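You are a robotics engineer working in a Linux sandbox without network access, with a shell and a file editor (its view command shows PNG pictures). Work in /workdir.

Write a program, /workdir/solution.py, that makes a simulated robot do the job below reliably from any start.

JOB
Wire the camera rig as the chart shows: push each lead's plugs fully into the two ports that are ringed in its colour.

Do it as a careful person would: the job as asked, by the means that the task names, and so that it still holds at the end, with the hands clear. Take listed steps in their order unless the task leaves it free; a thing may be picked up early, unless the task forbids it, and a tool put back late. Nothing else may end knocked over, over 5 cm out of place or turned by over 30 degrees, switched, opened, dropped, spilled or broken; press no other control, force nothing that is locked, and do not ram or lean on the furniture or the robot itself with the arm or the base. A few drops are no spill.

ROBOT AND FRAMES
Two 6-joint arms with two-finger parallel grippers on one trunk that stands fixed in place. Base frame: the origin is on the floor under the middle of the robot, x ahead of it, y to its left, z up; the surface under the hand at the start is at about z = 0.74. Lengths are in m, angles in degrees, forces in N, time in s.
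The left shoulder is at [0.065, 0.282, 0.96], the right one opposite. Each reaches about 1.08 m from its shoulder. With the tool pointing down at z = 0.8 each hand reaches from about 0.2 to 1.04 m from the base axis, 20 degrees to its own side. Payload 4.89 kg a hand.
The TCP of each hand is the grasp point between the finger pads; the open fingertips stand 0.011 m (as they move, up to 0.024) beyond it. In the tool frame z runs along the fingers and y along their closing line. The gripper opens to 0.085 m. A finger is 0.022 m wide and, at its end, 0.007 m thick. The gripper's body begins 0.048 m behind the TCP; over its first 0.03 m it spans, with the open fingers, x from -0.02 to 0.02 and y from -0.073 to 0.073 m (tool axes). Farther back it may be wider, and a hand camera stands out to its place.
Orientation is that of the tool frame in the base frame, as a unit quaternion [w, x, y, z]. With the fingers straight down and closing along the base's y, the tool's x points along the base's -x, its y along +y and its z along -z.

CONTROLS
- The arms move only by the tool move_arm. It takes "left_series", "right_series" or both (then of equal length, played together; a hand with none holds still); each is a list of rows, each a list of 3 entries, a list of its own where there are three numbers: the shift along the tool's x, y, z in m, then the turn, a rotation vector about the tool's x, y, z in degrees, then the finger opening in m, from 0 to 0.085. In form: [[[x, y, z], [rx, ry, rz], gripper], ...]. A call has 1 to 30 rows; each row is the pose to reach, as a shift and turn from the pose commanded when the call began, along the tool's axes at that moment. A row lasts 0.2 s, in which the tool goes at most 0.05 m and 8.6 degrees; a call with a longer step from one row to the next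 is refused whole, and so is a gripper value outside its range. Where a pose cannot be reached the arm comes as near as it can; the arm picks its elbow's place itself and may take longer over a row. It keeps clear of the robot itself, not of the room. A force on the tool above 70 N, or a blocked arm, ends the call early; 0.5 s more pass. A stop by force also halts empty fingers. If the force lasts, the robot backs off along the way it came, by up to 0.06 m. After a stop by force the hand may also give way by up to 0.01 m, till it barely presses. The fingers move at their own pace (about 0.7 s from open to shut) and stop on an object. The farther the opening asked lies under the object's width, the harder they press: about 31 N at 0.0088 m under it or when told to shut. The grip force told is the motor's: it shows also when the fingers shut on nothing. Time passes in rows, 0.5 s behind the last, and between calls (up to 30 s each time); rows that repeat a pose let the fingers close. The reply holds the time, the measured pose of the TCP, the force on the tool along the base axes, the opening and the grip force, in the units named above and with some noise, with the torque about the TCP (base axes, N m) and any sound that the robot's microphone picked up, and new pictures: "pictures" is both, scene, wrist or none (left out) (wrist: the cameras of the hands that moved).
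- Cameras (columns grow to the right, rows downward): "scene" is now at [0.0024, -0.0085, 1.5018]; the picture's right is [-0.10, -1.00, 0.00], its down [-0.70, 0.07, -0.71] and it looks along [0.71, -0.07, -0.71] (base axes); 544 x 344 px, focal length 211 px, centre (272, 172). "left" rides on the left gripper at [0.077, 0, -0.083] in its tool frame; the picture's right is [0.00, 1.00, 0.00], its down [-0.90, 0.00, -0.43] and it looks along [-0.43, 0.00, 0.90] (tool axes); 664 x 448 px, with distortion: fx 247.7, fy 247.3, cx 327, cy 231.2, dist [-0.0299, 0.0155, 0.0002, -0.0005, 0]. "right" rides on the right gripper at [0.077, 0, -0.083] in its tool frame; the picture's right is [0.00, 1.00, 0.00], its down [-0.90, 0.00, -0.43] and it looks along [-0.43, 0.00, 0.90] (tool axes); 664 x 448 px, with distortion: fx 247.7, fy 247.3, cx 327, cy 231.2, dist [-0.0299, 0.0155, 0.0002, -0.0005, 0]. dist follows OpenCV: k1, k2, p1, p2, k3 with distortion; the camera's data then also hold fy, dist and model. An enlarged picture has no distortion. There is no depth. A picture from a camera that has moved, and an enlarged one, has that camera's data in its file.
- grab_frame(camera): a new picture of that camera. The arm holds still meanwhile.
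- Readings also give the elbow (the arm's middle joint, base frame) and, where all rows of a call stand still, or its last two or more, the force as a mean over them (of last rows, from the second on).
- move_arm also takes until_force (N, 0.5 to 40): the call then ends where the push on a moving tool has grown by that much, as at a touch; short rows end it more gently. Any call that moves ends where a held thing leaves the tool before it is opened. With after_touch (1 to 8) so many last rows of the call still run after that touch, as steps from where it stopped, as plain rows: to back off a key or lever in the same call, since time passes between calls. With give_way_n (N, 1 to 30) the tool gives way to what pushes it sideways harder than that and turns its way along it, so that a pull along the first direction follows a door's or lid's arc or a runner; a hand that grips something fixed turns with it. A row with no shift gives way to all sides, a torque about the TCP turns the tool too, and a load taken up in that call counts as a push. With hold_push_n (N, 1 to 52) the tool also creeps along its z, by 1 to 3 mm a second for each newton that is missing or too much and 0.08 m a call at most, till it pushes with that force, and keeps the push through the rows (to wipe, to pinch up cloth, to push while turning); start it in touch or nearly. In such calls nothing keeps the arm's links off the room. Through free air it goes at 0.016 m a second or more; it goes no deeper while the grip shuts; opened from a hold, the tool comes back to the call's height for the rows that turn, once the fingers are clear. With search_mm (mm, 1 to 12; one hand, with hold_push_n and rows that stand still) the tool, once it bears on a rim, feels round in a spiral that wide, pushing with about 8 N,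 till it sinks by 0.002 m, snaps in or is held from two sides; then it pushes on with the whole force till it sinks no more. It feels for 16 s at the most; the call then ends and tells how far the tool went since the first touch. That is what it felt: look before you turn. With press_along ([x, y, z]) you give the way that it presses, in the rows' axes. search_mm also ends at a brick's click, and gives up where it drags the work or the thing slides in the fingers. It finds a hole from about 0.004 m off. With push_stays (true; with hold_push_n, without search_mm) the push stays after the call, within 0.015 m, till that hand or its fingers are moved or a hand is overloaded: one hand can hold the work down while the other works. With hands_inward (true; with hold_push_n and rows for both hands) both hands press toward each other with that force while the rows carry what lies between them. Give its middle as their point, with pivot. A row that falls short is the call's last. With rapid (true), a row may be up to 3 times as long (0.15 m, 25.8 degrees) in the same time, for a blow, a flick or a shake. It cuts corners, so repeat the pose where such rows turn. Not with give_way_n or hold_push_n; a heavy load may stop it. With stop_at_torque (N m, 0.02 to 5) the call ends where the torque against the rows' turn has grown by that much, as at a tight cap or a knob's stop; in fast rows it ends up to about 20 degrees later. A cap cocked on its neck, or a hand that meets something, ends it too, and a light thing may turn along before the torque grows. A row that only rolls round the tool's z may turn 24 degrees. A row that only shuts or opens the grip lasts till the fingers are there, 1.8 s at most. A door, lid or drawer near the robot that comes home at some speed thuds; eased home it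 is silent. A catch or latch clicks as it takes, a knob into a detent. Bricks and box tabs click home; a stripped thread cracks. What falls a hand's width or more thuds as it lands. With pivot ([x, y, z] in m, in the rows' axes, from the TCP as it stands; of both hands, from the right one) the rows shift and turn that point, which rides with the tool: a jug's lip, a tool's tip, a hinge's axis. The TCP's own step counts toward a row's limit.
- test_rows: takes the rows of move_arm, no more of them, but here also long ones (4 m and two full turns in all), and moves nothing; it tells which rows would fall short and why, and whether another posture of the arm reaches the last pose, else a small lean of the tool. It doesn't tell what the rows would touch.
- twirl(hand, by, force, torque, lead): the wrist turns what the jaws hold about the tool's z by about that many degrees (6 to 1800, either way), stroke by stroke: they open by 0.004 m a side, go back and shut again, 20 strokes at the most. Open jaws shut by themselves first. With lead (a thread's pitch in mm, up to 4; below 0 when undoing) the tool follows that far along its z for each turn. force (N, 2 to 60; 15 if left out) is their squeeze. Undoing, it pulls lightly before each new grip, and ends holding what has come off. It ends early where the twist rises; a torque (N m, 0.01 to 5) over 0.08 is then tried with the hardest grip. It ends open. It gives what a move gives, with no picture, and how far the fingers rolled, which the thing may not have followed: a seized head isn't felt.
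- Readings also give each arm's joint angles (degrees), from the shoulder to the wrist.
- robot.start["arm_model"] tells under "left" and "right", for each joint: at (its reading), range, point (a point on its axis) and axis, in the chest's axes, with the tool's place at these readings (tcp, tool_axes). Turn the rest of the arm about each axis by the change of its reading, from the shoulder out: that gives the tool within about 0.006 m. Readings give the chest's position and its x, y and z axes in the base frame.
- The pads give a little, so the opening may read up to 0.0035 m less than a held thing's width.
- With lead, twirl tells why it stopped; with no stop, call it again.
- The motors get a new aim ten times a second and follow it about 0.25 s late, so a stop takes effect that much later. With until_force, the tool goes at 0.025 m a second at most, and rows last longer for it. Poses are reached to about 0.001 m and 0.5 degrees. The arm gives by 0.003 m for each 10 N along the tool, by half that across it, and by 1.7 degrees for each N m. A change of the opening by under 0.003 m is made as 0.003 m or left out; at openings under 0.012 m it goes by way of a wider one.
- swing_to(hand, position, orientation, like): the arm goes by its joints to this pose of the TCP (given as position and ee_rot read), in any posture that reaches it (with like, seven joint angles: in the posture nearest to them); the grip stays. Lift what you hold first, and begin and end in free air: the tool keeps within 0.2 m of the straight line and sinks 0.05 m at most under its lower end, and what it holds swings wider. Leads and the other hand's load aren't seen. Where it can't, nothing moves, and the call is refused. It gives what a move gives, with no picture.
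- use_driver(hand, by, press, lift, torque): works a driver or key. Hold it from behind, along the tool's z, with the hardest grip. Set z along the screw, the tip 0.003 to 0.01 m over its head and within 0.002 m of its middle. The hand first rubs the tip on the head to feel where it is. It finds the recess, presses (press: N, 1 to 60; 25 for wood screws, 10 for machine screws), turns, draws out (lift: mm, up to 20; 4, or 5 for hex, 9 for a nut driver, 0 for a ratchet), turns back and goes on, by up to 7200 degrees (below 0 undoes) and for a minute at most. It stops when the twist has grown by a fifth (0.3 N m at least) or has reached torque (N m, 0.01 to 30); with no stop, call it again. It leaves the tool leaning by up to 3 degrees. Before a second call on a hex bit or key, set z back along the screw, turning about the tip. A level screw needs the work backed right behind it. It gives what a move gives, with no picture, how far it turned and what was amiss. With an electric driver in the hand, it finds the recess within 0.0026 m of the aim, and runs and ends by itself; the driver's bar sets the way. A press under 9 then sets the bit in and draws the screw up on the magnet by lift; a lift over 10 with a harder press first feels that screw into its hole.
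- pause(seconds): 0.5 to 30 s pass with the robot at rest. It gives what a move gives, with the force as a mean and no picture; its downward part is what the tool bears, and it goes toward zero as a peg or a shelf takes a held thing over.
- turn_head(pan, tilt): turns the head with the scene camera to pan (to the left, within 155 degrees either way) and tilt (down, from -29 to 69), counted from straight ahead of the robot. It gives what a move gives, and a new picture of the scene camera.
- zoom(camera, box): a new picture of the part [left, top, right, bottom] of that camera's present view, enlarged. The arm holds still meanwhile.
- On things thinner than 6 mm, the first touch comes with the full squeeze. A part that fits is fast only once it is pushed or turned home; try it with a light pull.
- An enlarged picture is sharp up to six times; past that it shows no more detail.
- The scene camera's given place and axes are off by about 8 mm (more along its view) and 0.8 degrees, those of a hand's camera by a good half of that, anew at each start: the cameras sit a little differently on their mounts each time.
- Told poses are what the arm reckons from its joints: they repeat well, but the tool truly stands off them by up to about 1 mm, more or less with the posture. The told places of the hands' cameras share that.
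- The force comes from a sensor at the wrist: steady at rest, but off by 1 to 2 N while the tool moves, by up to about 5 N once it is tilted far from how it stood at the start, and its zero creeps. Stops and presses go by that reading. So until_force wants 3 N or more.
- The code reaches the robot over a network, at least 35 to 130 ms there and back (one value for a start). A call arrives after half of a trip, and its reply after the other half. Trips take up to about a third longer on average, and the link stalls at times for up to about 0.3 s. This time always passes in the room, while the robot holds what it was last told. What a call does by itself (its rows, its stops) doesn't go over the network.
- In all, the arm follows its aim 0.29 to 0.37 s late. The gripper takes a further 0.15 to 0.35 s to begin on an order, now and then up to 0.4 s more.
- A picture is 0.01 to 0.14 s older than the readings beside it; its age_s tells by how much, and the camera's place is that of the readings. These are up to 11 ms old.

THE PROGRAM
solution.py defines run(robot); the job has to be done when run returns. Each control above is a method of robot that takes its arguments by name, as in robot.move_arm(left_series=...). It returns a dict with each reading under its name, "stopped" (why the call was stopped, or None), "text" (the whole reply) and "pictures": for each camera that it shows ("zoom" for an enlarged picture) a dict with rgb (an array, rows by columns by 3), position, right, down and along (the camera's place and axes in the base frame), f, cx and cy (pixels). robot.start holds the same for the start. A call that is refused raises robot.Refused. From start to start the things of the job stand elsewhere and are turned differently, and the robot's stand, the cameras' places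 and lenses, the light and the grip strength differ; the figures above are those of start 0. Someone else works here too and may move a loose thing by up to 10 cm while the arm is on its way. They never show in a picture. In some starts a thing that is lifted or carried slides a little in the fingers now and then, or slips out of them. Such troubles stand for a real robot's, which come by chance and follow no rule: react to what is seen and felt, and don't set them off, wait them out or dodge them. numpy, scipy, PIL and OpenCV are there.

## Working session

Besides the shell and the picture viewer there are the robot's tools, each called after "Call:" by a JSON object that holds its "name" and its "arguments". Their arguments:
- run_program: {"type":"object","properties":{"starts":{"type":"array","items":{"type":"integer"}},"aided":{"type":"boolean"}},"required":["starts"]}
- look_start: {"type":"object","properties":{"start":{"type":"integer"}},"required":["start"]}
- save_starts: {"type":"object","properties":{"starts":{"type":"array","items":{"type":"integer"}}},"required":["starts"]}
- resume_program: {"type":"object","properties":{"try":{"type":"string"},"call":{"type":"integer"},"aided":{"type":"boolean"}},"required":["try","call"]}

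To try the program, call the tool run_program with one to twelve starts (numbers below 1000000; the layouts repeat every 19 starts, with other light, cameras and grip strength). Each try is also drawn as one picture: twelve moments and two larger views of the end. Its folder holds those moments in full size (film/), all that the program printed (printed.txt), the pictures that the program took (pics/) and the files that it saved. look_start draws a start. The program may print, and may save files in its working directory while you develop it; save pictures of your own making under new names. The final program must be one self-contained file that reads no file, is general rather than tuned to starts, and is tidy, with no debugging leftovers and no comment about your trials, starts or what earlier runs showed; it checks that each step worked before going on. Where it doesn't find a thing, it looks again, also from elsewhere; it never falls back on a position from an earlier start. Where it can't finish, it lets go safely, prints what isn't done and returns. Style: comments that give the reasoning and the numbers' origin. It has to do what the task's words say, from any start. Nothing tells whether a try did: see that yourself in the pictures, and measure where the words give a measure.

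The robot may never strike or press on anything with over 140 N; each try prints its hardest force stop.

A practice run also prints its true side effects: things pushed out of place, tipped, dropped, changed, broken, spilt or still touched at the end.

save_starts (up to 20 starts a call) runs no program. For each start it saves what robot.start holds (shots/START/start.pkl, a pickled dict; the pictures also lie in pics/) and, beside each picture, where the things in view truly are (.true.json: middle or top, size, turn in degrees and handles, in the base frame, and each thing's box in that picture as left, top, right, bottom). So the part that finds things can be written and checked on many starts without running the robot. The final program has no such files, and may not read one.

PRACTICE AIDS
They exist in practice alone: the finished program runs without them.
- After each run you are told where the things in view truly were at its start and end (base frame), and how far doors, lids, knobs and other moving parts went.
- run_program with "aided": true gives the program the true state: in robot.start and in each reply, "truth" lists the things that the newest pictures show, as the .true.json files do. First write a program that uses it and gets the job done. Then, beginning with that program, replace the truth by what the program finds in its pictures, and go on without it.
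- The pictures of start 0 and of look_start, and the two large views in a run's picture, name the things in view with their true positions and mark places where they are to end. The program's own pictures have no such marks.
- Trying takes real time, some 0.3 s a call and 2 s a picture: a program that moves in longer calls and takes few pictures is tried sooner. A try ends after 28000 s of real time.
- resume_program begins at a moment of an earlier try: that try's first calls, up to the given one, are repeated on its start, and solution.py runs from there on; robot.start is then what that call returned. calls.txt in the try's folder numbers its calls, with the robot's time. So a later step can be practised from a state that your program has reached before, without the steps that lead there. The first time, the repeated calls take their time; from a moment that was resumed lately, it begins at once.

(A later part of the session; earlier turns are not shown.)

```bash
cd /workdir; cat src/a_head.py; cat src/b_vision.py
```

```text
"""Wire the camera rig: each lead goes into the two ports that are ringed in its colour.

The plugs lie flat and the ports face up, so a plug is taken by a corner of the pads with the
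tool leaning about 45 degrees one way, and pushed in with the tool leaning as much the other way.
Such a grip lets the plug swivel under a side load of 2 to 3 N. That rules out feeling for the
hole, so the plug is aimed by sight: the holding hand's camera and the idle hand's camera, a
quarter turn apart, both see the plug and the rings, and so tell where the one is over the other.

The back row (the devices) is wired first and the front row (the hub) last, because the hand
reaches over the hub to get at the devices.

Lengths are in m, angles in degrees, forces in N.
"""
import itertools

import cv2
import numpy as np
from scipy.optimize import least_squares
from scipy.spatial.transform import Rotation
from scipy.stats import theilslopes

# Hue range and least saturation of each colour. In the hand cameras the hues lie at about 5, 23,
# 46, 130, 221 and 280, and shift by up to 10 with the light. The beige trays (saturation up to
# 0.35) and the teal mat (hue 154 to 179) set the limits for yellow and for green.
COLOURS = {
    "red": (-14, 13, 0.48),
    "orange": (14, 33, 0.55),
    "yellow": (36, 64, 0.55),
    "green": (95, 149, 0.40),
    "blue": (207, 243, 0.40),
    "purple": (252, 310, 0.30),
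}
MAT = (150, 200, 0.15)

# The plugs, as measured in enlarged pictures: width and thickness of the body (equal where it is
# round), width and length of the metal tip. Behind the body a boot tapers to the cord.
PLUGS = {
    "blue": (0.016, 0.012, 0.012, 0.009),
    "green": (0.016, 0.012, 0.012, 0.009),
    "yellow": (0.012, 0.012, 0.0035, 0.014),
    "orange": (0.012, 0.012, 0.0035, 0.014),
    "purple": (0.012, 0.012, 0.0055, 0.010),
    "red": (0.012, 0.012, 0.0055, 0.010),
}
BODY = 0.027
BOOT = 0.010

# The rig, as measured in pictures, in its own frame: origin amid the hub's rings, x toward the
# devices, y along the hub. The ports themselves are measured anew at each start.
RING_RADIUS = 0.015
HUB_HEIGHT = 0.0405                                        # of the hub's top over the table
RIG_BOXES = np.array([
    [[-0.041, -0.164, -0.05], [0.142, 0.164, -0.028]],     # plate
    [[-0.031, -0.132, -0.05], [0.019, 0.132, 0.0]],        # hub
    [[0.064, -0.158, -0.05], [0.132, 0.158, 0.012]],       # devices, with their lenses
    [[0.070, 0.005, -0.05], [0.132, 0.058, 0.018]],        # lamp
])
CHART_FOOT = 0.165      # the chart stands no nearer than this behind the hub's rings,
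CHART_LEAN = 0.33       # leans back by this much for each m of height
CHART_HEIGHT = 0.27     # and is this high

# The far corner of a nearly shut pad in the tool frame (half a finger's width, and the 0.024 m
# that the tips stand beyond the TCP), and how far behind the body's face the pads take a plug:
# from 0.016 m on, the pads' other corner stays off the port's face.
PAD_X, PAD_Z = 0.011, 0.0235
GRIP_BACK = 0.019
FULLY_OPEN = 0.085

RIM_HEIGHT = 0.012      # of the trays' rims over the table, as measured; their floors lie at 0.004
TABLE_GUESS = 0.74      # from the task; serves only until the rings are measured
UP = np.array([0.0, 0.0, 1.0])
TOOL_DOWN = np.diag([-1.0, 1.0, -1.0])


class Setback(Exception):
    """A step did not work; the message says what was seen or felt."""


# ---------------------------------------------------------------- geometry

def unit(v):
    return v / np.linalg.norm(v, axis=-1, keepdims=True)


def turn(axis, degrees):
    return cv2.Rodrigues(np.asarray(axis, float) * np.radians(degrees))[0]


def heading(v):
    return np.degrees(np.arctan2(v[1], v[0]))


def tool_axes(yaw, lean):
    """The tool pointing down, leant toward +x by `lean`, then turned about the vertical."""
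    return turn(UP, yaw) @ turn([0, 1, 0], -lean) @ TOOL_DOWN


class Pose:
    """A rigid placement: position p and axes R (as columns)."""

    def __init__(self, p=(0.0, 0.0, 0.0), R=np.eye(3)):
        self.p, self.R = np.array(p, float), np.array(R, float)

    @staticmethod
    def of(step):
        """From a shift and a rotation vector in radians."""
        return Pose(step[:3], cv2.Rodrigues(np.array(step[3:6], float))[0])

    def __matmul__(self, other):
        return Pose(self.p + self.R @ other.p, self.R @ other.R)

    def inverse(self):
        return Pose(-self.R.T @ self.p, self.R.T)

    def place(self, points):
        return np.asarray(points) @ self.R.T + self.p

    def local(self, points):
        return (np.asarray(points) - self.p) @ self.R

    def shifted(self, shift):
        return Pose(self.p + shift, self.R)

    def step_to(self, other):
        """The shift and rotation vector, in this pose's axes, that lead to the other pose."""
        return np.r_[self.local(other.p), Rotation.from_matrix(self.R.T @ other.R).as_rotvec()]

    def gap_to(self, other):
        """Distance and angle to the other pose."""
        step = self.step_to(other)
        return np.linalg.norm(step[:3]), np.degrees(np.linalg.norm(step[3:]))

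    def toward(self, other, share):
        return self @ Pose.of(self.step_to(other) * share)


def box_distance(points, low, high):
    """Signed distance of points from a box that lies along the axes."""
    beyond = np.maximum(low - points, points - high)
    return np.linalg.norm(np.maximum(beyond, 0), axis=-1) + np.minimum(beyond.max(-1), 0)


def circle(radius, count):
    angles = np.arange(count) * 2 * np.pi / count
    return radius * np.c_[np.cos(angles), np.sin(angles), np.zeros(count)]


def around(point, reach):
    """The corners of a box that reaches so far from a point."""
    return point + reach * np.array(list(itertools.product((-1, 1), repeat=3)))


# ---------------------------------------------------------------- pictures

def sample(image, uv):
    """Bilinear values of a picture at an array of pixels; zero outside it."""
    flat = np.clip(uv.reshape(-1, 2), -9, 9999).astype(np.float32)
    padded = np.zeros((len(flat) // 1024 * 1024 + 1024, 2), np.float32)     # remap wants a 2D map
    padded[:len(flat)] = flat
    values = cv2.remap(image, padded.reshape(-1, 1024, 2), None, cv2.INTER_LINEAR)
    return values.reshape(-1, *image.shape[2:])[:len(flat)].reshape(uv.shape[:-1] + image.shape[2:])


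def camera_pose(picture):
    axes = np.stack([picture["right"], picture["down"], picture["along"]], 1)
    return Pose(picture["position"], Rotation.from_matrix(axes).as_matrix())


class View:
    """A picture without distortion, and where it was taken from."""

    def __init__(self, picture, camera, mount_error=Pose()):
        self.camera = camera
        self.rgb = picture["rgb"].astype(np.float32) / 255
        self.hsv = cv2.cvtColor(cv2.GaussianBlur(self.rgb, (0, 0), 0.6), cv2.COLOR_RGB2HSV)
        self.told = camera_pose(picture)
        self.pose = self.told @ mount_error
        self.f = picture["f"]
        self.centre = np.array([picture["cx"], picture["cy"]]) - 0.5    # to pixel indices
        self.size = np.array(self.rgb.shape[1::-1])
        self.masks = {}

    def project(self, points, pose=None):
        seen = (pose or self.pose).local(points)
        return seen[..., :2] / np.maximum(seen[..., 2:], 1e-3) * self.f + self.centre

    def rays(self, uv):
        flat = (np.asarray(uv) - self.centre) / self.f
        return unit(np.concatenate([flat, np.ones_like(flat[..., :1])], -1) @ self.pose.R.T)

    def at_height(self, uv, z):
        rays = self.rays(uv)
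        return self.pose.p + rays * (z - self.pose.p[2]) / np.minimum(rays[..., 2:], -1e-3)

    def pixels_per_m(self, point):
        return self.f / self.pose.local(point)[2]

    def shows(self, uv, margin=0):
        return np.all((uv > margin) & (uv < self.size - 1 - margin), -1)

    def mask(self, colour, pale=False):
        """Where the picture has the colour; with `pale`, also at half its least saturation."""
        if (colour, pale) not in self.masks:
            low, high, saturation = COLOURS.get(colour, MAT)
            hue, sat, value = np.moveaxis(self.hsv, -1, 0)
            # Black parts have a random hue, so some absolute colourfulness is asked for too.
            fits = ((hue - low) % 360 <= high - low) & (sat > saturation / (1 + pale)) & (sat * value > 0.06)
            self.masks[colour, pale] = fits.astype(np.float32)
        return self.masks[colour, pale]

    def without(self, image, solids):
        """The image with zeros where it shows the solids, each given by its corners."""
        image = image.copy()
        for points in solids:
            if self.pose.local(points)[:, 2].min() > 0.02:
                hull = cv2.convexHull(np.round(self.project(points)).astype(np.int32))
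                cv2.fillConvexPoly(image, hull, 0)
        return image

    def from_above(self, image, middle, reach, cell):
        """The image laid on the level plane through `middle`, and the place of each cell."""
        steps = np.arange(-reach, reach, cell)
        grid = middle + np.stack(np.meshgrid(steps, steps, [0.0], indexing="ij"), -1)[:, :, 0]
        return sample(image, self.project(grid)), grid

    def edges(self, mask, uv, normals, reach):
        """Where the mask's colour ends along each outward normal, within `reach` pixels of uv."""
        steps = np.arange(-np.ceil(reach) - 3, np.ceil(reach) + 3.1, 0.5)
        inside = sample(mask, uv[:, None] + steps[:, None] * normals[:, None])
        sums = np.cumsum(inside, 1)
        drop = (2 * sums[:, 6:-6] - sums[:, :-12] - sums[:, 12:]) / 6      # 3 px before - after
        best = np.argmax(drop - 0.2 * np.abs(steps[6:-6]) / reach, 1)
        rough = uv + (steps[6:-6][best] + 0.25)[:, None] * normals
        # The mask's border depends on its thresholds. The true edge lies where the blur has mixed
        # the colours of both sides equally; the sum of the inner colour's shares finds that place.
        across = np.arange(-3.5, 3.6, 0.5)
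        profile = sample(self.rgb, rough[:, None] + across[:, None] * normals[:, None])
        inner, outer = profile[:, :2].mean(1), profile[:, -2:].mean(1)
        contrast = np.maximum(np.sum((inner - outer) ** 2, 1), 1e-6)
        share = np.einsum("nkc,nc->nk", profile - outer[:, None], inner - outer) / contrast[:, None]
        offset = np.clip(share, 0, 1).sum(1) * 0.5 - 3.75
        found = (drop[np.arange(len(uv)), best] > 0.7) & self.shows(rough, 4)
        return rough + offset[:, None] * normals, found


# ---------------------------------------------------------------- the rig

def ring_blobs(view, z):
    """Colour and middle of each blob that would be a round ring if it lay at height z."""
    blobs = []
    for colour in COLOURS:
        mask = cv2.morphologyEx(view.mask(colour).astype(np.uint8), cv2.MORPH_CLOSE, np.ones((3, 3)))
        for contour in cv2.findContours(mask, cv2.RETR_EXTERNAL, cv2.CHAIN_APPROX_NONE)[0]:
            if len(contour) < 16:
                continue
            flat = view.at_height(contour[:, 0], z)[:, :2].astype(np.float32)
            middle, sides, _ = cv2.minAreaRect(flat)
            filled = cv2.contourArea(flat) > 0.6 * sides[0] * sides[1]      # a disc fills 0.79
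            if filled and 1.35 * RING_RADIUS < min(sides) and max(sides) < 2.8 * RING_RADIUS:
                blobs.append((colour, np.array([*middle, z])))
    return blobs


def ring_rows(blobs):
    """The hub's and the devices' rings among the blobs, by (colour, row), or None.

    Of each colour the hub's ring is the nearest to the robot and the device's the next: the
    chart's dots lie behind both. Both rows have to come out straight.
    """
    if not blobs:
        return None
    middle = np.median([point for _, point in blobs], 0)
    rings = {}
    for colour in COLOURS:
        points = [p for c, p in blobs if c == colour and np.linalg.norm(p - middle) < 0.25]
        if len(points) < 2:
            return None
        rings[colour, "hub"], rings[colour, "device"] = sorted(points, key=lambda p: p[0])[:2]
    for row in ("hub", "device"):
        points = np.array([rings[colour, row][:2] for colour in COLOURS])
        if np.linalg.svd(points - points.mean(0))[1][1] > 0.03:
            return None
    return rings


def ring_middle(view, colour, guess, reach):
    """The pixel at the middle of the ring within `reach` of `guess`; None if it does not show."""
    radii = np.hypot(*np.mgrid[-19:20, -19:20]) * 0.001
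    inside = (radii > 0.008) & (radii < RING_RADIUS - 0.0005)      # the port itself is dark
    outside = (radii > RING_RADIUS + 0.001) & (radii < 0.019)
    flat, grid = view.from_above(view.mask(colour), guess, reach + 0.019, 0.001)
    scores = cv2.filter2D(flat, -1, inside / inside.sum() - outside / outside.sum())[19:-19, 19:-19]
    if scores.max() < 0.3:
        return None
    middle = grid[19:-19, 19:-19][np.unravel_index(scores.argmax(), scores.shape)]
    pixel, scale = view.project(middle), view.pixels_per_m(middle)
    rim = view.project(middle + circle(RING_RADIUS, 40)) - pixel
    along = unit(np.roll(rim, -1, 0) - np.roll(rim, 1, 0))
    normals = along[:, ::-1] * [1, -1]
    normals *= np.sign(np.sum(normals * rim))
    seen, found = view.edges(view.mask(colour), pixel + rim, normals, max(2, 0.0025 * scale))
    # Shift and size are fitted to the rim; what plugs and cords hide of it is weighed out. The
    # size has to be free, since blur and colour cast swell or shrink a ring by about 1 %.
    terms = np.c_[normals, np.sum(normals * rim, 1)][found]
    offsets = np.sum(normals * (seen - pixel - rim), 1)[found]
    noise, step = max(0.25, 0.00012 * scale), np.zeros(3)
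    for slack in (8, 4, 2, 1, 1, 1):
        weights = 1 / (1 + ((offsets - terms @ step) / (noise * slack)) ** 2)
        step = np.linalg.solve((terms.T * weights) @ terms + np.diag([1e-6, 1e-6, (noise / 0.01) ** 2]),
                               (terms.T * weights) @ offsets)
    return pixel + step[:2] if np.sum(np.abs(offsets - terms @ step) < 2 * noise) >= 22 else None


class Rig:
    """Where the rig stands, where its ports are on it, and in which of them a plug may stand."""

    # Told tool poses are off by a few tenths of a mm with the posture, so each view is allowed a
    # nudge of its own. The cameras' mounting errors are those that the task names.
    NUDGE = np.r_[[0.0004] * 3, np.radians([0.05] * 3)]
    MOUNT = np.r_[[0.005] * 3, np.radians([0.6] * 3)]
    SIGHT = 0.0001      # how well a ring's middle is seen

    def __init__(self, rings):
        self.plugged = set()
        self.set_rings(rings)

    def set_rings(self, rings):
        hub = np.array([rings[colour, "hub"] for colour in COLOURS])
        along = np.linalg.svd(hub[:, :2] - hub[:, :2].mean(0))[2][0]
        self.pose = Pose(hub.mean(0), turn(UP, heading(along * np.sign(along[1])) - 90))
        self.ports = {key: self.pose.local(point) for key, point in rings.items()}

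    def port(self, key):
        return self.pose.place(self.ports[key])
< truncated lines 335-425 >
...colour, point in blobs
                 for key in self.ports if key[0] == colour]
        best, most = None, 2
        for (own_a, seen_a), (own_b, seen_b) in itertools.combinations(pairs, 2):
            span = np.linalg.norm(own_a - own_b)
            if span > 0.04 and abs(span - np.linalg.norm(seen_a - seen_b)) < 0.01:
                axes = turn(UP, heading(seen_b - seen_a) - heading(own_b - own_a))
                pose = Pose([*(seen_a - axes @ own_a)[:2], self.pose.p[2]], axes)
                misses = np.array([np.linalg.norm((pose.place(a) - b)[:2]) for a, b in pairs])
                votes = np.sum(np.maximum(0, 1 - (misses / 0.015) ** 2))
                if votes > most and pose.gap_to(self.pose)[1] < 45:
                    best, most = pose, votes
        if best is None:
            return False
        before, self.pose = self.pose, best
        if self.register([view]):
            return True
        self.pose = before
        return False


# ---------------------------------------------------------------- the plugs

class Plug:
    """The shape of a colour's plugs.

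    In a plug's frame the origin is the middle of the face that meets the port, z runs along
    the tip and y across the wider side.
    """

    def __init__(self, colour):
        self.colour = colour
        self.width, self.thickness, tip_width, self.tip = PLUGS[colour]
        self.flat = self.width > self.thickness
        if self.flat:                       # a box whose edges are rounded by 1.5 mm
            size = np.array([self.thickness, self.width, BODY])
            ball = unit(np.array([d for d in itertools.product((-1, 0, 1), repeat=3) if any(d)]))
            body = (around(-UP * BODY / 2, size / 2 - 0.0015)[:, None] + ball * 0.0015).reshape(-1, 3)
            tip = around(UP * self.tip / 2, np.array([0.0045, tip_width, self.tip]) / 2)
        else:
            body = np.r_[circle(self.width / 2, 32), circle(self.width / 2, 32) - BODY * UP]
            tip = np.r_[circle(tip_width / 2, 12), circle(tip_width / 2, 12) + self.tip * UP]
        boot = np.r_[circle(0.004, 16) - BODY * UP, circle(0.00275, 16) - (BODY + BOOT) * UP]
        self.parts = [body, boot, tip]
        # A flat pattern (along, across) for the rough search: what is coloured, and what is not.
        side = self.width / 2 + (0.0035 if self.flat else 0.0025)
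        self.coloured = np.array(
            [(s, t) for s in np.linspace(-0.002, 0.002 - BODY, 6) for t in (-0.004, 0, 0.004)]
            + [(-BODY - s, 0) for s in (0.002, 0.004, 0.006, 0.008, 0.010, 0.012)])
        self.plain = np.array(
            [(s, t) for s in np.linspace(-0.002, 0.002 - BODY, 6) for t in (-side, side)]
            + [(s, t) for s in (0.004, 0.007) for t in (-0.004, 0, 0.004)]
            + [(-BODY - s, t) for s in (0.005, 0.008) for t in (-0.006, 0.006)])

    @staticmethod
    def frame(face, axis, across):
        across = unit(across - axis * (across @ axis))
        return Pose(face, np.c_[np.cross(across, axis), across, axis])

    def mask(self, view):
        """Where a view has this colour. A flat face may mirror a lamp, and is then pale all over."""
        return view.mask(self.colour, pale=self.flat)

    def likeness(self, views, faces, axes, hand=None):
        """For each guess, how well the pattern fits the colour: 1 at best, 0 for no likeness."""
        total = 0
        for view in views:
            sides = unit(np.cross(axes, faces - view.pose.p))
            shares = []
            for pattern in (self.coloured, self.plain):
                points = (faces[:, None] + pattern[:, :1] * axes[:, None]
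                          + pattern[:, 1:] * sides[:, None])
                values = sample(self.mask(view), view.project(points))
                free = ~hand.hides(view, points) if hand else np.ones(values.shape)
                shares.append((values * free).sum(1) / np.maximum(free.sum(1), len(pattern) / 2))
            total = total + shares[0] - shares[1]
        return total / len(views)

    def search(self, views, middles, axes, hand=None, fixed=np.zeros(3)):
        """The best of the guesses at the body's middle and axis, improved by random steps that
        have no part along `fixed`. Gives the face's middle and the axis."""
        dice = np.random.default_rng(0)
        for spread in (1.0, 0.7, 0.45, 0.3, 0.15, 0):
            scores = self.likeness(views, middles + axes * BODY / 2, axes, hand)
            kept = np.repeat(np.argsort(-scores)[:30], 30)
            steps = dice.normal(size=(2, len(kept), 3)) * spread
            steps -= (steps @ fixed)[..., None] * fixed
            steps[:, ::30] = 0
            middles, axes = middles[kept] + steps[0] * 0.002, unit(axes[kept] + steps[1] * 0.15)
        return middles[0] + axes[0] * BODY / 2, axes[0]

    def outline(self, view, pose, hand):
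        """Points of the body's and the boot's silhouette that should show, and their normals."""
        corners = [view.project(pose.place(part)).astype(np.float32) for part in self.parts]
        hulls = [cv2.convexHull(uv, returnPoints=False)[:, 0] for uv in corners]
        scale = view.pixels_per_m(pose.p)
        points, normals = [], []
        for number in (0, 1):
            ring = np.r_[hulls[number], hulls[number][:1]]
            uv, solid = corners[number][ring], self.parts[number][ring]
            run = np.r_[0, np.cumsum(np.linalg.norm(np.diff(uv, axis=0), axis=1))]
            stops = np.arange(0, run[-1], 0.001 * scale)
            on_part = np.stack([np.interp(stops, run, column) for column in solid.T], 1)
            pixels = view.project(pose.place(on_part))
            ahead, behind = unit(np.roll(pixels, -1, 0) - pixels), unit(pixels - np.roll(pixels, 1, 0))
            outward = unit(ahead + behind)[:, ::-1] * [1, -1]
            outward *= np.sign(np.sum(outward * (pixels - pixels.mean(0))))
            # Corners are blurred, the cord leaves the boot's end, and the parts cover each other.
            keep = (np.sum(ahead * behind, 1) > 0.8) & (on_part[:, 2] > 0.001 - BODY - BOOT)
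            for other in [1 - number] + [2] * int(pose.local(view.pose.p)[2] > 0):
                hull = corners[other][hulls[other]]
                keep &= [cv2.pointPolygonTest(hull, tuple(p), True) < -0.0006 * scale for p in pixels]
            keep &= view.shows(pixels, 4)
            if hand and view.camera == hand.side:       # its sides are lost among the pads
                keep &= (on_part[:, 2] > -0.002) & (np.abs(outward[:, 0]) < 0.5)
            elif hand:
                keep &= ~hand.hides(view, pose.place(on_part))
            points.append(on_part[keep])
            normals.append(outward[keep])
        return np.concatenate(points), np.concatenate(normals)

    def fit(self, views, pose, freedom, hand=None, slack=0.0):
        """Fit the pose to the edges in the views; also gives the share of each outline that fits.

        The rows of `freedom` are the steps that the pose may take, each of a likely size. The
        first view may be off against the others by about `slack`.
        """
        slacks = np.r_[slack * views[0].pixels_per_m(pose.p), np.zeros(len(views) - 1)]
        shift = np.zeros(2)
        for reach in (0.003, 0.0018, 0.001, 0.0007):
            marks, counts = [], []
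            for view, off in zip(views, slacks):
                points, normals = self.outline(view, pose, hand)
                scale = view.pixels_per_m(pose.p)
                seen, found = view.edges(self.mask(view), view.project(pose.place(points)) + off * shift,
                                         normals, max(2, reach * scale))
                marks.append((points[found], seen[found], normals[found] / (scale * 0.0002)))
                counts.append(len(points))
            if sum(len(points) for points, _, _ in marks) < 6:
                return pose, np.zeros(len(views))

            def errors(x):
                moved = pose @ Pose.of(x[2:] @ freedom)
                return np.concatenate([
                    np.sum((view.project(moved.place(points)) + off * x[:2] - seen) * normals, 1)
                    for view, off, (points, seen, normals) in zip(views, slacks, marks)])

            def misfit(x):                  # Cauchy's loss, so that false edges count for little
                size = max(1, reach / 0.0008)
                scaled = errors(x) / size
                return np.r_[x[:2] * 2, x[2:], size * np.sign(scaled) * np.sqrt(np.log1p(scaled ** 2))]

            x = least_squares(misfit, np.r_[shift, np.zeros(len(freedom))], max_nfev=15).x
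            good = np.abs(errors(x)) < 2
            pose, shift = pose @ Pose.of(x[2:] @ freedom), x[:2]
        good = np.split(good, np.cumsum([len(points) for points, _, _ in marks])[:-1])
        self.last = marks, good, counts  #DEV
        return pose, np.array([g.sum() for g in good]) / np.maximum(counts, 25)

    def fit_held(self, views, hand, held):
        """The pose of the plug between the pads, where it was last known to be `held`.

        The first view is the holding hand's own. The plug may have slid and swivelled, but only
        in the pads' plane, and that shows in the other views, which are from the side.
        """
        closing = hand.tool.R[:, 1]
        tool = hand.tool.shifted(hand.middle(views[0]) * closing)
        dice, count = np.random.default_rng(0), 4000
        spread = dice.choice([0.15, 0.4, 1], (count, 1)) * [1, 0, 1]
        middles = held.place(-UP * BODY / 2) * [1, 0, 1] + dice.normal(size=(count, 3)) * spread * 0.008
        axes = unit(held.R[:, 2] + dice.normal(size=(count, 3)) * spread * 0.6)
        found = self.search(views, tool.place(middles), axes @ tool.R.T, hand, closing)
        fits = []                           # a cord in front can mislead the search, hence two starts
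        for face, axis in (found, (tool.place(held.p * [1, 0, 1]), tool.R @ held.R[:, 2])):
            pose = self.frame(face, axis, closing if abs(held.R[1, 1]) > 0.7 else np.cross(closing, axis))
            across = closing @ pose.R
            freedom = np.array([[*np.cross(across, UP) * 0.004, 0, 0, 0], [*UP * 0.004, 0, 0, 0],
                                [0, 0, 0, *across * 0.15]])
            fits.append(self.fit(views, pose, freedom, hand))
        pose, shares = max(fits, key=lambda fit: fit[1].sum())
        return pose, shares[1:].sum()

    def fit_lying(self, views, middle, table):
        """The pose of a loose plug that the first view shows in the direction of `middle`."""
        dice, count = np.random.default_rng(0), 12000
        # Most lie level on the table or a tray; some lie higher, or lean on something.
        raised = dice.random(count) < 0.5
        heights = table + np.where(raised, dice.uniform(0.006, 0.06, count), 0.009)
        ray = middle - views[0].pose.p
        middles = views[0].pose.p + np.outer((heights - views[0].pose.p[2]) / ray[2], ray)
        middles[:, :2] += dice.normal(size=(count, 2)) * 0.003
        yaws = dice.uniform(0, 2 * np.pi, count)
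        axes = unit(np.c_[np.cos(yaws), np.sin(yaws), raised * dice.normal(size=count) * 0.6])
        face, axis = self.search(views, middles, axes)
        level = self.frame(face, axis, np.cross(UP, axis))
        rolls = (0, 90, 45, 135) if self.flat else (0,)
        freedom = np.diag([0.004] * 3 + [0.15, 0.15, 0.3])[:6 if self.flat else 5]
        slack = 0.0007 * (len(views) > 1)           # two postures of the arm agree to about that
        fits = [self.fit(views, level @ Pose(R=turn(UP, roll)), freedom, slack=slack) for roll in rolls]
        pose, shares = max(fits, key=lambda fit: fit[1].sum())
        return pose, shares.min()

    def fit_standing(self, views, home):
        """How far a plug stands out of its port, and how many outlines' worth of edges say so."""
        views = [view for view in views if view.shows(view.project(home.p + UP * BODY), 20)]
        if not views:
            return 0, 0
        freedom = np.diag([0.0001, 0.0001, 0.002, 0.003, 0.003, 0.01])
        fits = [self.fit(views, home.shifted(UP * out), freedom) for out in np.arange(0, self.tip, 0.003)]
        pose, shares = max(fits, key=lambda fit: fit[1].sum())
        return pose.p[2] - home.p[2], shares.sum()

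    def blobs(self, view, middle, reach, hidden):
        """Middles of the blobs near `middle` that are as thick as a body, the likeliest first.

        What lies behind the `hidden` solids is left out.
        """
        flat, grid = view.from_above(view.without(self.mask(view), hidden), middle, reach, 0.001)
        disc = cv2.getStructuringElement(cv2.MORPH_ELLIPSE, (8, 8))      # a cord is 4 mm thick
        thick = cv2.morphologyEx((flat > 0.5).astype(np.uint8), cv2.MORPH_OPEN, disc)
        count, labels = cv2.connectedComponents(thick)
        body_area, blobs = self.width * BODY * 1e6, []
        for label in range(1, count):
            cells = grid[labels == label]
            if 0.25 * body_area < len(cells) < 3.5 * body_area:
                blobs.append((abs(np.log(len(cells) / body_area)), cells.mean(0)))
        return [point for _, point in sorted(blobs, key=lambda blob: blob[0])]


class Fingers:
    """Two fingers as they stand: where their own camera sees them, and what they hide."""

    def __init__(self, side, tool, gap):
        self.side, self.tool, self.gap = side, tool, gap

    def middle(self, view):
        """How far along the closing line their own camera sees their plane of symmetry.

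        The plug's own edges do not serve for this, because the pads mirror its colour.
        """
        step, half = 0.00005, round((self.gap / 2 + 0.009) / 0.00005)
        across = np.arange(-half - 40, half + 41) * step
        points = [[(PAD_X, y, z) for y in across] for z in np.arange(0.004, 0.021, 0.0005)]
        strip = cv2.GaussianBlur(sample(view.rgb, view.project(self.tool.place(points))), (0, 0), 3)
        edges = np.sqrt(np.linalg.norm(np.gradient(strip, axis=1), axis=2)).mean(0)
        windows = [edges[n:n + 2 * half + 1] for n in range(81)]
        self.scores = [np.corrcoef(window, window[::-1])[0, 1] for window in windows]  #DEV
        return (np.argmax([np.corrcoef(window, window[::-1])[0, 1] for window in windows]) - 40) * step

    def hides(self, view, points):
        if view.camera == self.side:        # a hand's own camera looks along the gap
            return np.zeros(points.shape[:-1], bool)
        eye, points = self.tool.local(view.pose.p), self.tool.local(points)
        hidden = np.zeros(points.shape[:-1], bool)
        for depth in (0.0, 0.007, 0.014):   # through the nearer finger, with a margin of 1.5 mm
            y = np.sign(eye[1]) * (self.gap / 2 + depth)
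            met = points + (eye - points) * ((y - points[..., 1:2]) / (eye[1] - points[..., 1:2]))
            hidden |= (np.abs(met[..., 0]) < PAD_X + 0.0015) & (met[..., 2] < PAD_Z + 0.0015)
        return hidden
```

```bash
cd /workdir; sed -n 178,285p src/b_vision.py
```

```text
        hub = np.array([rings[colour, "hub"] for colour in COLOURS])
        along = np.linalg.svd(hub[:, :2] - hub[:, :2].mean(0))[2][0]
        self.pose = Pose(hub.mean(0), turn(UP, heading(along * np.sign(along[1])) - 90))
        self.ports = {key: self.pose.local(point) for key, point in rings.items()}

    def port(self, key):
        return self.pose.place(self.ports[key])

    def home(self, key, yaw=0):
        """The pose of a plug that is home in the port, turned by `yaw` about its axis."""
        return Pose(self.port(key), self.pose.R @ turn(UP, yaw) @ TOOL_DOWN)

    def rings(self):
        return self.pose.place(list(self.ports.values()))

    def table(self):
        return self.pose.p[2] - HUB_HEIGHT

    def sightings(self, view, reach):
        """The numbers of the rings that a view shows, their pixels, and a pixel's weight."""
        rings = self.rings()
        pixels = [ring_middle(view, key[0], ring, reach) if view.shows(view.project(ring)) else None
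                  for key, ring in zip(self.ports, rings)]
        numbers = np.array([n for n, pixel in enumerate(pixels) if pixel is not None], int)
        weights = view.pose.local(rings[numbers])[:, 2:] / (view.f * self.SIGHT)
        return numbers, np.reshape([pixels[n] for n in numbers], (-1, 2)), weights

    @staticmethod
    def adjust(views, sightings, unpack, count):
        """Fit `count` unknowns of spread 1, which `unpack` turns into rings and camera poses."""
        def misfit(x, shares):
            rings, poses = unpack(x)
            errors = np.concatenate([
                (view.project(rings[numbers], pose) - pixels) * weights
                for view, pose, (numbers, pixels, weights) in zip(views, poses, sightings)])
            return np.r_[x, (errors * shares).ravel()]

        x, shares = np.zeros(count), 0.1
        for slack in (10, 3, 3):            # false sightings lose their weight from round to round
            x = least_squares(misfit, x, args=(shares,), method="lm").x
            errors = np.linalg.norm(misfit(x, 1)[count:].reshape(-1, 2), axis=1)
            shares = 1 / np.sqrt(1 + (errors[:, None] / slack) ** 2)
        return x, errors < 4

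    def calibrate(self, views):
        """Fit the rings and each camera's mounting error to views from several sides."""
        cameras = sorted({view.camera for view in views})
        for reach in (0.04, 0.005):
            sightings = [self.sightings(view, reach) for view in views]
            start = self.rings()
            first_nudge = start.size + 6 * len(cameras)

            def mounts(x):
                return dict(zip(cameras, x[start.size:first_nudge].reshape(-1, 6) * self.MOUNT))

            def unpack(x):
                mount, nudges = mounts(x), x[first_nudge:].reshape(-1, 6) * self.NUDGE
                return start + x[:start.size].reshape(-1, 3) * 0.03, [
                    view.told @ Pose.of(mount[view.camera] + nudge) for view, nudge in zip(views, nudges)]

            x, good = self.adjust(views, sightings, unpack, first_nudge + 6 * len(views))
            rings, poses = unpack(x)
            self.set_rings(dict(zip(self.ports, rings)))
            for view, pose in zip(views, poses):
                view.pose = pose
        counts = np.bincount(np.concatenate([s[0] for s in sightings])[good], minlength=len(self.ports))
        note("calibrate", counts, [len(s[0]) for s in sightings], good.mean(), "nudges", np.abs(x[first_nudge:]).max().round(1), {c: np.r_[m[:3] * 1000, np.degrees(m[3:])].round(2) for c, m in mounts(x).items()})  #DEV
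        if counts.min() < 3 or good.mean() < 0.85 or np.abs(x[first_nudge:]).max() > 4.5:
            raise Setback("the views of the rings do not agree")
        return {camera: Pose.of(mount) for camera, mount in mounts(x).items()}

    def register(self, views):
        """Fit the rig's place, and a nudge for each view, to the rings. True if they fit."""
        sightings = [self.sightings(view, 0.015) for view in views]
        local = np.array(list(self.ports.values()))
        if len({number for numbers, _, _ in sightings for number in numbers}) < 2:
            return False

        def stand(x):
            return self.pose @ Pose.of([x[0] * 0.01, x[1] * 0.01, 0, 0, 0, x[2] * 0.05])

        def unpack(x):
            nudges = x[3:].reshape(-1, 6) * self.NUDGE
            return stand(x).place(local), [v.pose @ Pose.of(nudge) for v, nudge in zip(views, nudges)]

        x, good = self.adjust(views, sightings, unpack, 3 + 6 * len(views))
        note("register", [len(s[0]) for s in sightings], int(good.sum()), "rig mm/deg", (x[:3] * [10, 10, 2.86]).round(2), "nudges", x[3:].round(1))  #DEV
        if good.sum() < 2 or good.mean() < 0.6 or np.abs(x[3:]).max() > 5:
            return False
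        for view, pose in zip(views, unpack(x)[1]):
            view.pose = pose
        self.pose = stand(x)
        return True

    def find_again(self, view):
        """Find a rig that was moved: try the poses that put two of its rings on two blobs."""
        blobs = ring_blobs(view, self.pose.p[2] + 0.005)
        pairs = [(self.ports[key], point) for colour, point in blobs
                 for key in self.ports if key[0] == colour]
        best, most = None, 2
        for (own_a, seen_a), (own_b, seen_b) in itertools.combinations(pairs, 2):
            span = np.linalg.norm(own_a - own_b)
            if span > 0.04 and abs(span - np.linalg.norm(seen_a - seen_b)) < 0.01:
                axes = turn(UP, heading(seen_b - seen_a) - heading(own_b - own_a))
                pose = Pose([*(seen_a - axes @ own_a)[:2], self.pose.p[2]], axes)
                misses = np.array([np.linalg.norm((pose.place(a) - b)[:2]) for a, b in pairs])
                votes = np.sum(np.maximum(0, 1 - (misses / 0.015) ** 2))
                if votes > most and pose.gap_to(self.pose)[1] < 45:
```

```bash
cd /workdir; cat src/c_motion.py
```

```text
# ---------------------------------------------------------------- arms and room

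class Arm:
    """Reach and bulk of one arm, elbow up and wrist as at the start, from the robot's model."""

    def __init__(self, side, reading):
        model = reading["arm_model"][side]
        points = np.array(model["point"]) + reading["chest position"]
        across, roll = np.array(model["axis"])[[1, 6]]
        wrist = points[6] + roll * ((points[5] - points[6]) @ roll)
        self.base = points[0]
        self.upper = np.linalg.norm(np.cross(points[3] - points[1], across))
        self.fore = np.linalg.norm(np.cross(points[4] - points[3], across))
        self.offset = (wrist - self.base) @ across
        self.link = np.linalg.norm(wrist - points[5])
        self.hand = np.linalg.norm(np.add(model["tcp"], reading["chest position"]) - wrist)
        # A nearly straight arm follows badly, so the elbow keeps a bend of 18 degrees.
        self.span = abs(self.upper + self.fore * np.exp(1j * np.radians(18)))

    def balls(self, tool, gap):
        """Balls (x, y, z, radius) that fill hand, wrist and forearm; None if out of reach."""
        wrist = tool.p - self.hand * tool.R[:, 2]
        out = wrist - self.base
        azimuth = np.arctan2(out[1], out[0]) - np.arcsin(self.offset / max(np.hypot(*out[:2]), 0.2))
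        ahead = np.array([np.cos(azimuth), np.sin(azimuth), 0])
        across = np.array([-ahead[1], ahead[0], 0])
        link = np.cross(tool.R[:, 2], across)
        # The wrist keeps 20 degrees off its dead centre, and the last joint as far off its stop.
        if np.linalg.norm(link) < 0.34 or unit(link) @ tool.R[:, 0] > 0.9:
            return None
        knuckle = wrist - self.link * unit(link)
        end = knuckle - self.offset * across
        span = np.linalg.norm(end - self.base)
        if not 0.25 < span < self.span:
            return None
        rise = (np.arctan2(end[2] - self.base[2], (end - self.base) @ ahead)
                + np.arccos((self.upper ** 2 + span ** 2 - self.fore ** 2) / (2 * self.upper * span)))
        elbow = self.base + self.upper * (np.cos(rise) * ahead + np.sin(rise) * UP)
        joints = [wrist + 0.02 * unit(link), knuckle, (knuckle + end) / 2, end,
                  *(end + share * (elbow - end) for share in (0.2, 0.4, 0.6))]
        # The gripper, as the task gives it and as the other hand's camera shows it.
        half, tip = gap / 2, PAD_Z - 0.0125 * (gap / FULLY_OPEN) ** 2
        finger = np.array([
            [0.007, half + 0.004, tip - 0.004, 0.004], [-0.007, half + 0.004, tip - 0.004, 0.004],
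            [0, half + 0.006, tip - 0.020, 0.011], [0, half + 0.012, tip - 0.045, 0.016],
            [0, half / 2 + 0.030, -0.045, 0.020], [0, 0.052, -0.065, 0.021]])
        gripper = np.r_[finger, finger * [1, -1, 1, 1], [
            [0, 0, -0.075, 0.030], [0, 0, -0.125, 0.042], [0, 0, -0.18, 0.045],
            [0.08, 0, -0.098, 0.018], [0.05, 0, -0.115, 0.014]]]      # the last two: the camera
        return np.r_[np.c_[tool.place(gripper[:, :3]), gripper[:, 3]],
                     np.c_[joints, np.full(len(joints), 0.052)]]


class Room:
    """What the arms have to keep off: table, rig, standing plugs, chart and walls."""

    def __init__(self, rig):
        self.rig = rig
        self.frame = rig.pose           # chart and table stay where they are if the rig is moved
        self.sides = {}                 # by hand: a point of the table's side edge, and its normal

    def see_side(self, view, side):
        """Find the table's edge on that side, and take it for a wall unless the floor shows there."""
        sign = 1 if side == "left" else -1
        along, out = np.arange(-0.15, 0.12, 0.01), np.arange(0.3, 1.0, 0.004)
        cells = np.stack(np.meshgrid(along, sign * out, [-HUB_HEIGHT], indexing="ij"), -1)[:, :, 0]
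        pixels = view.project(self.frame.place(cells))
        mat, light = sample(view.mask("mat"), pixels) > 0.5, sample(view.hsv, pixels)[..., 2]
        mat = cv2.morphologyEx(mat.astype(np.uint8), cv2.MORPH_OPEN, np.ones((1, 5)))
        ends = np.array([(x, out[row > 0][-1]) for x, row in zip(along, mat) if row.any()])
        if len(ends) >= 8:
            slope, end = theilslopes(ends[:, 1], ends[:, 0])[:2]
            normal = unit(np.array([-np.clip(slope, -0.15, 0.15), sign, 0]))
            beyond = light[(out > end + 0.04) & view.shows(pixels)]
            note("side", side, end, len(beyond), np.median(beyond) / np.median(light[mat > 0]))  #DEV
            # The floor is darker than the mat, and a wall lighter.
            if len(beyond) < 20 or np.median(beyond) > 0.9 * np.median(light[mat > 0]):
                self.sides[side] = self.frame.place([0, sign * end, 0]), self.frame.R @ normal

    def clearance(self, balls, others=None):
        """The least distance of the balls from the room, and from other balls."""
        points = balls[:, :3]
        standing = [self.rig.ports[key] + [[-0.008, -0.009, 0], [0.008, 0.009, BODY + BOOT + 0.005]]
                    for key in self.rig.plugged]
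        boxes = np.array([*RIG_BOXES, *standing])
        on_rig = box_distance(self.rig.pose.local(points)[:, None], boxes[:, 0], boxes[:, 1]).min(1)
        level = self.frame.local(points) + HUB_HEIGHT * UP
        upright = level - np.outer(CHART_LEAN * level[:, 2], [1, 0, 0])
        chart = 0.95 * box_distance(upright, [CHART_FOOT, -0.28, -1], [1, 0.28, CHART_HEIGHT])
        walls = [(point - points) @ normal + 0.01 for point, normal in self.sides.values()]
        least = np.min(np.min([level[:, 2], on_rig, chart, *walls], 0) - balls[:, 3])
        if others is None:
            return least
        apart = np.linalg.norm(points[:, None] - others[:, :3], axis=2) - balls[:, 3:] - others[:, 3]
        return min(least, apart.min() - 0.02)


def spread(path, shift, angle):
    """Poses along a path of straight legs, no more than `shift` and `angle` apart."""
    poses = [path[0]]
    for start, end in zip(path, path[1:]):
        count = max(1, int(np.ceil(np.max(np.divide(start.gap_to(end), (shift, angle))))))
        step = start.step_to(end)
        poses += [start @ Pose.of(step * (n + 1) / count) for n in range(count)]
    return poses


class Hand:
    """One hand: its readings, its camera, and the moves that take it round the room."""

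    MARGIN = 0.012      # kept from the room on the way; the aim is cut short by less at corners

    def __init__(self, robot, side):
        self.robot, self.side = robot, side
        self.sign = 1 if side == "left" else -1
        self.arm = Arm(side, robot.start)
        self.read(robot.start)
        self.aim = self.pose                # rows count from the commanded pose, so it is kept
        self.opening = min(self.gap, FULLY_OPEN)
        self.mount = self.pose.inverse() @ camera_pose(robot.start["pictures"][side])
        self.mount_error = Pose()
        self.plug = self.held = None        # what it holds, and that plug's pose in the tool frame
        self.room = self.other = None

    def read(self, reply):
        w, x, y, z = reply[self.side + "_ee_rot"]
        self.pose = Pose(reply[self.side + "_position"], Rotation.from_quat([x, y, z, w]).as_matrix())
        self.force = np.array(reply[self.side + "_wrist_force"])
        self.gap = reply[self.side + "_finger_gap"]

    def send(self, poses, opening=None, **options):
        """One call with these poses as its rows."""
        self.opening = self.opening if opening is None else float(opening)
        steps = [self.aim.step_to(pose) for pose in poses]
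        rows = [[step[:3].tolist(), np.degrees(step[3:]).tolist(), self.opening] for step in steps]
        try:
            reply = self.robot.move_arm(**{self.side + "_series": rows}, **options)
        except self.robot.Refused as refusal:
            raise Setback(f"a move was refused: {refusal}") from None
        self.read(reply)
        self.other.read(reply)
        self.cut_short = bool(reply["stopped"]) or "out of reach" in reply["text"]
        if "on the row's line" in reply["text"]:
            line = spread([self.aim, *poses], 0.0002, 1)
            self.aim = min(line, key=lambda pose: np.linalg.norm(pose.p - self.pose.p))
        else:
            self.aim = self.pose if self.cut_short else poses[-1]
        told(self, reply, poses)  #DEV
        return reply

    def follow(self, path, opening=None, speed=0.23, **options):
        """Go along the path with an even start and stop. True if the move ran to its end."""
        ticks = 4                           # a row is made of up to this many fine steps
        fine = spread([self.aim, *path], speed * 0.2 / ticks, min(8.2, speed * 100) / ticks)
        ramp = [1, 2, 3] if speed < 0.1 else [2]
        while len(fine) > 1:
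            count = min(len(fine) - 1, ticks * 20)
            sizes = []
            while sum(sizes) < count:
                ends = [ramp[n] for n in (len(sizes),) if n < len(ramp)]
                left = count - sum(sizes)
                ends += [size for n, size in enumerate(ramp) if left <= sum(ramp[:n + 1])]
                sizes.append(min(left, ticks, *ends))
            rows = [fine[n] for n in np.cumsum(sizes)]
            self.send(rows + rows[-1:] * (count == len(fine) - 1), opening, **options)
            if self.cut_short:
                return False
            fine = fine[count:]
        return True

    def room_for(self, tool, gap):
        """How far the bare arm would keep off the room in that pose; -1 if it is out of reach."""
        balls = self.arm.balls(tool, gap)
        return -1 if balls is None else self.room.clearance(balls)

    def clearance(self, tool, gap):
        """The same with what the hand holds, and off the other arm too."""
        balls = self.arm.balls(tool, gap)
        if balls is None:
            return -1
        if self.plug:
            along = np.outer([self.plug.tip - 0.003, -0.006, -0.014, -0.022, -0.033], UP)
            load = np.c_[(tool @ self.held).place(along), [0.004, 0.008, 0.008, 0.008, 0.004]]
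            balls = np.r_[balls, load]
        return self.room.clearance(balls, self.other.arm.balls(self.other.pose, self.other.gap))

    def routes(self, goal):
        """Ways to the goal: straight, then ever higher, then round by the robot's side."""
        start = self.aim
        yield [goal]
        for back, rises in ((0, (0, 0.015, 0.03, 0.05, 0.08, 0.12)), (0.08, (0.03, 0.1)), (0.2, (0.1,))):
            for rise, share in itertools.product(rises, (0.35, 0)):
                level = max(start.p[2], goal.p[2]) + rise
                first, last = start.toward(goal, share), start.toward(goal, 0.7 if back else 1)
                yield [pose.shifted([-back, 0, level - pose.p[2]]) for pose in (first, last)] + [goal]

    def route(self, goal, gap):
        """The first route that keeps the margin, or as much of it as its ends do."""
        at_start, at_goal = self.clearance(self.aim, gap), self.clearance(goal, gap)
        if at_goal < 0:
            return None

        def clear(pose, gain):
            allowed = min(at_end - 0.001 + gain * np.linalg.norm(pose.p - end.p)
                          for at_end, end in ((at_start, self.aim), (at_goal, goal)))
            return self.clearance(pose, gap) >= min(self.MARGIN, allowed)

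        return next((path for gain in (0.2, 0) for path in self.routes(goal)
                     if all(clear(pose, gain) for pose in spread([self.aim, *path], 0.015, 5))), None)

    def move(self, path, opening=None):
        """Follow the path, and check that the hand still has its plug. True if it got there.

        With a plug it goes slowly, so that the cord does not fling the lead's other plug.
        """
        arrived = self.follow(path, opening, 0.09 if self.plug else 0.23)
        self.check_grip()
        return arrived

    def lost_plug(self):
        return self.plug and self.gap < self.plug.thickness - 0.003

    def check_grip(self):
        if self.lost_plug():
            self.plug = None
            raise Setback("the plug slipped from the fingers")

    def go(self, goal, opening=None):
        """Go to the goal by a clear route; the other hand makes way if it has to."""
        if np.all(np.less(self.aim.gap_to(goal), (1e-6, 1e-3))):
            return
        for first in (True, False):
            path = self.route(goal, max(self.gap, self.opening, opening or 0))
            if path and self.move(path, opening):
                return
            if not (first and not self.other.plug and self.other.park()):
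                raise Setback("the hand was stopped on its way" if path else "the hand has no clear way")

    def lower(self, goal):
        """Go down to the goal, or to a touch; gives how far above the goal the hand stands.

        What the arm now stands off its aim sideways is taken out on the way.
        """
        miss = (self.pose.p - self.aim.p) * [1, 1, 0]
        self.follow([goal.shifted(-miss)], speed=0.05, until_force=4)
        return self.pose.p[2] - goal.p[2]

    def ease_off(self):
        """Take the push off, by aiming for where the hand stands."""
        self.send([self.aim.toward(self.pose, 0.5), self.pose, self.pose])

    def let_go(self, opening, away):
        """Open the fingers where they are, then move away by that shift."""
        self.send([self.aim], opening)
        self.plug = None
        self.follow([self.aim.shifted(away)])

    def home(self):
        """A pose high up and to the hand's own side, from which its camera sees the rig."""
        return Pose([0.49, self.room.frame.p[1] + self.sign * 0.22, 1.03], tool_axes(-self.sign * 35, 28))

    def park(self):
        """Go home if the hand is not there and the way is clear. True if it went."""
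        path = self.aim.gap_to(self.home())[0] > 0.01 and self.route(self.home(), FULLY_OPEN)
        return bool(path) and self.follow(path, FULLY_OPEN)

    def viewpoint(self, target, yaw, lean, distance):
        """The tool pose from which the camera sees the target 8 degrees off its picture's middle,
        on the side away from the fingers."""
        axes = tool_axes(yaw, lean)
        sight = axes @ self.mount.R @ turn([1, 0, 0], 8)[:, 2]
        return Pose(target - distance * sight - axes @ self.mount.p, axes)

    def look(self, points=None):
        """An enlarged picture that takes in the points; without points, the whole picture."""
        picture = self.robot.start["pictures"][self.side]
        camera = self.pose @ self.mount @ self.mount_error
        return enlarge(self.robot, self.side, picture, camera, points, self.mount_error)


def enlarge(robot, name, picture, camera, points, mount_error=Pose()):
    """Zoom in on the points, with a camera that stands at `camera` and has the picture's lens."""
    size = np.array(picture["rgb"].shape[1::-1])
    low, high = np.zeros(2), size
    if points is not None:
        seen = camera.local(points)
        uv = seen[:, :2] / np.maximum(seen[:, 2:], 0.01) * picture["f"] + [picture["cx"], picture["cy"]]
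        half = size / 2 * np.clip(np.max(np.ptp(uv, axis=0) / size), 1 / 6, 1)   # sharp up to 6 times
        middle = np.clip((uv.min(0) + uv.max(0)) / 2, half, size - half)
        low, high = middle - half, middle + half
    reply = robot.zoom(camera=name, box=[int(round(v)) for v in (*low, *high)])
    keep(name, reply, mount_error)  #DEV
    return View(reply["pictures"]["zoom"], name, mount_error)
```

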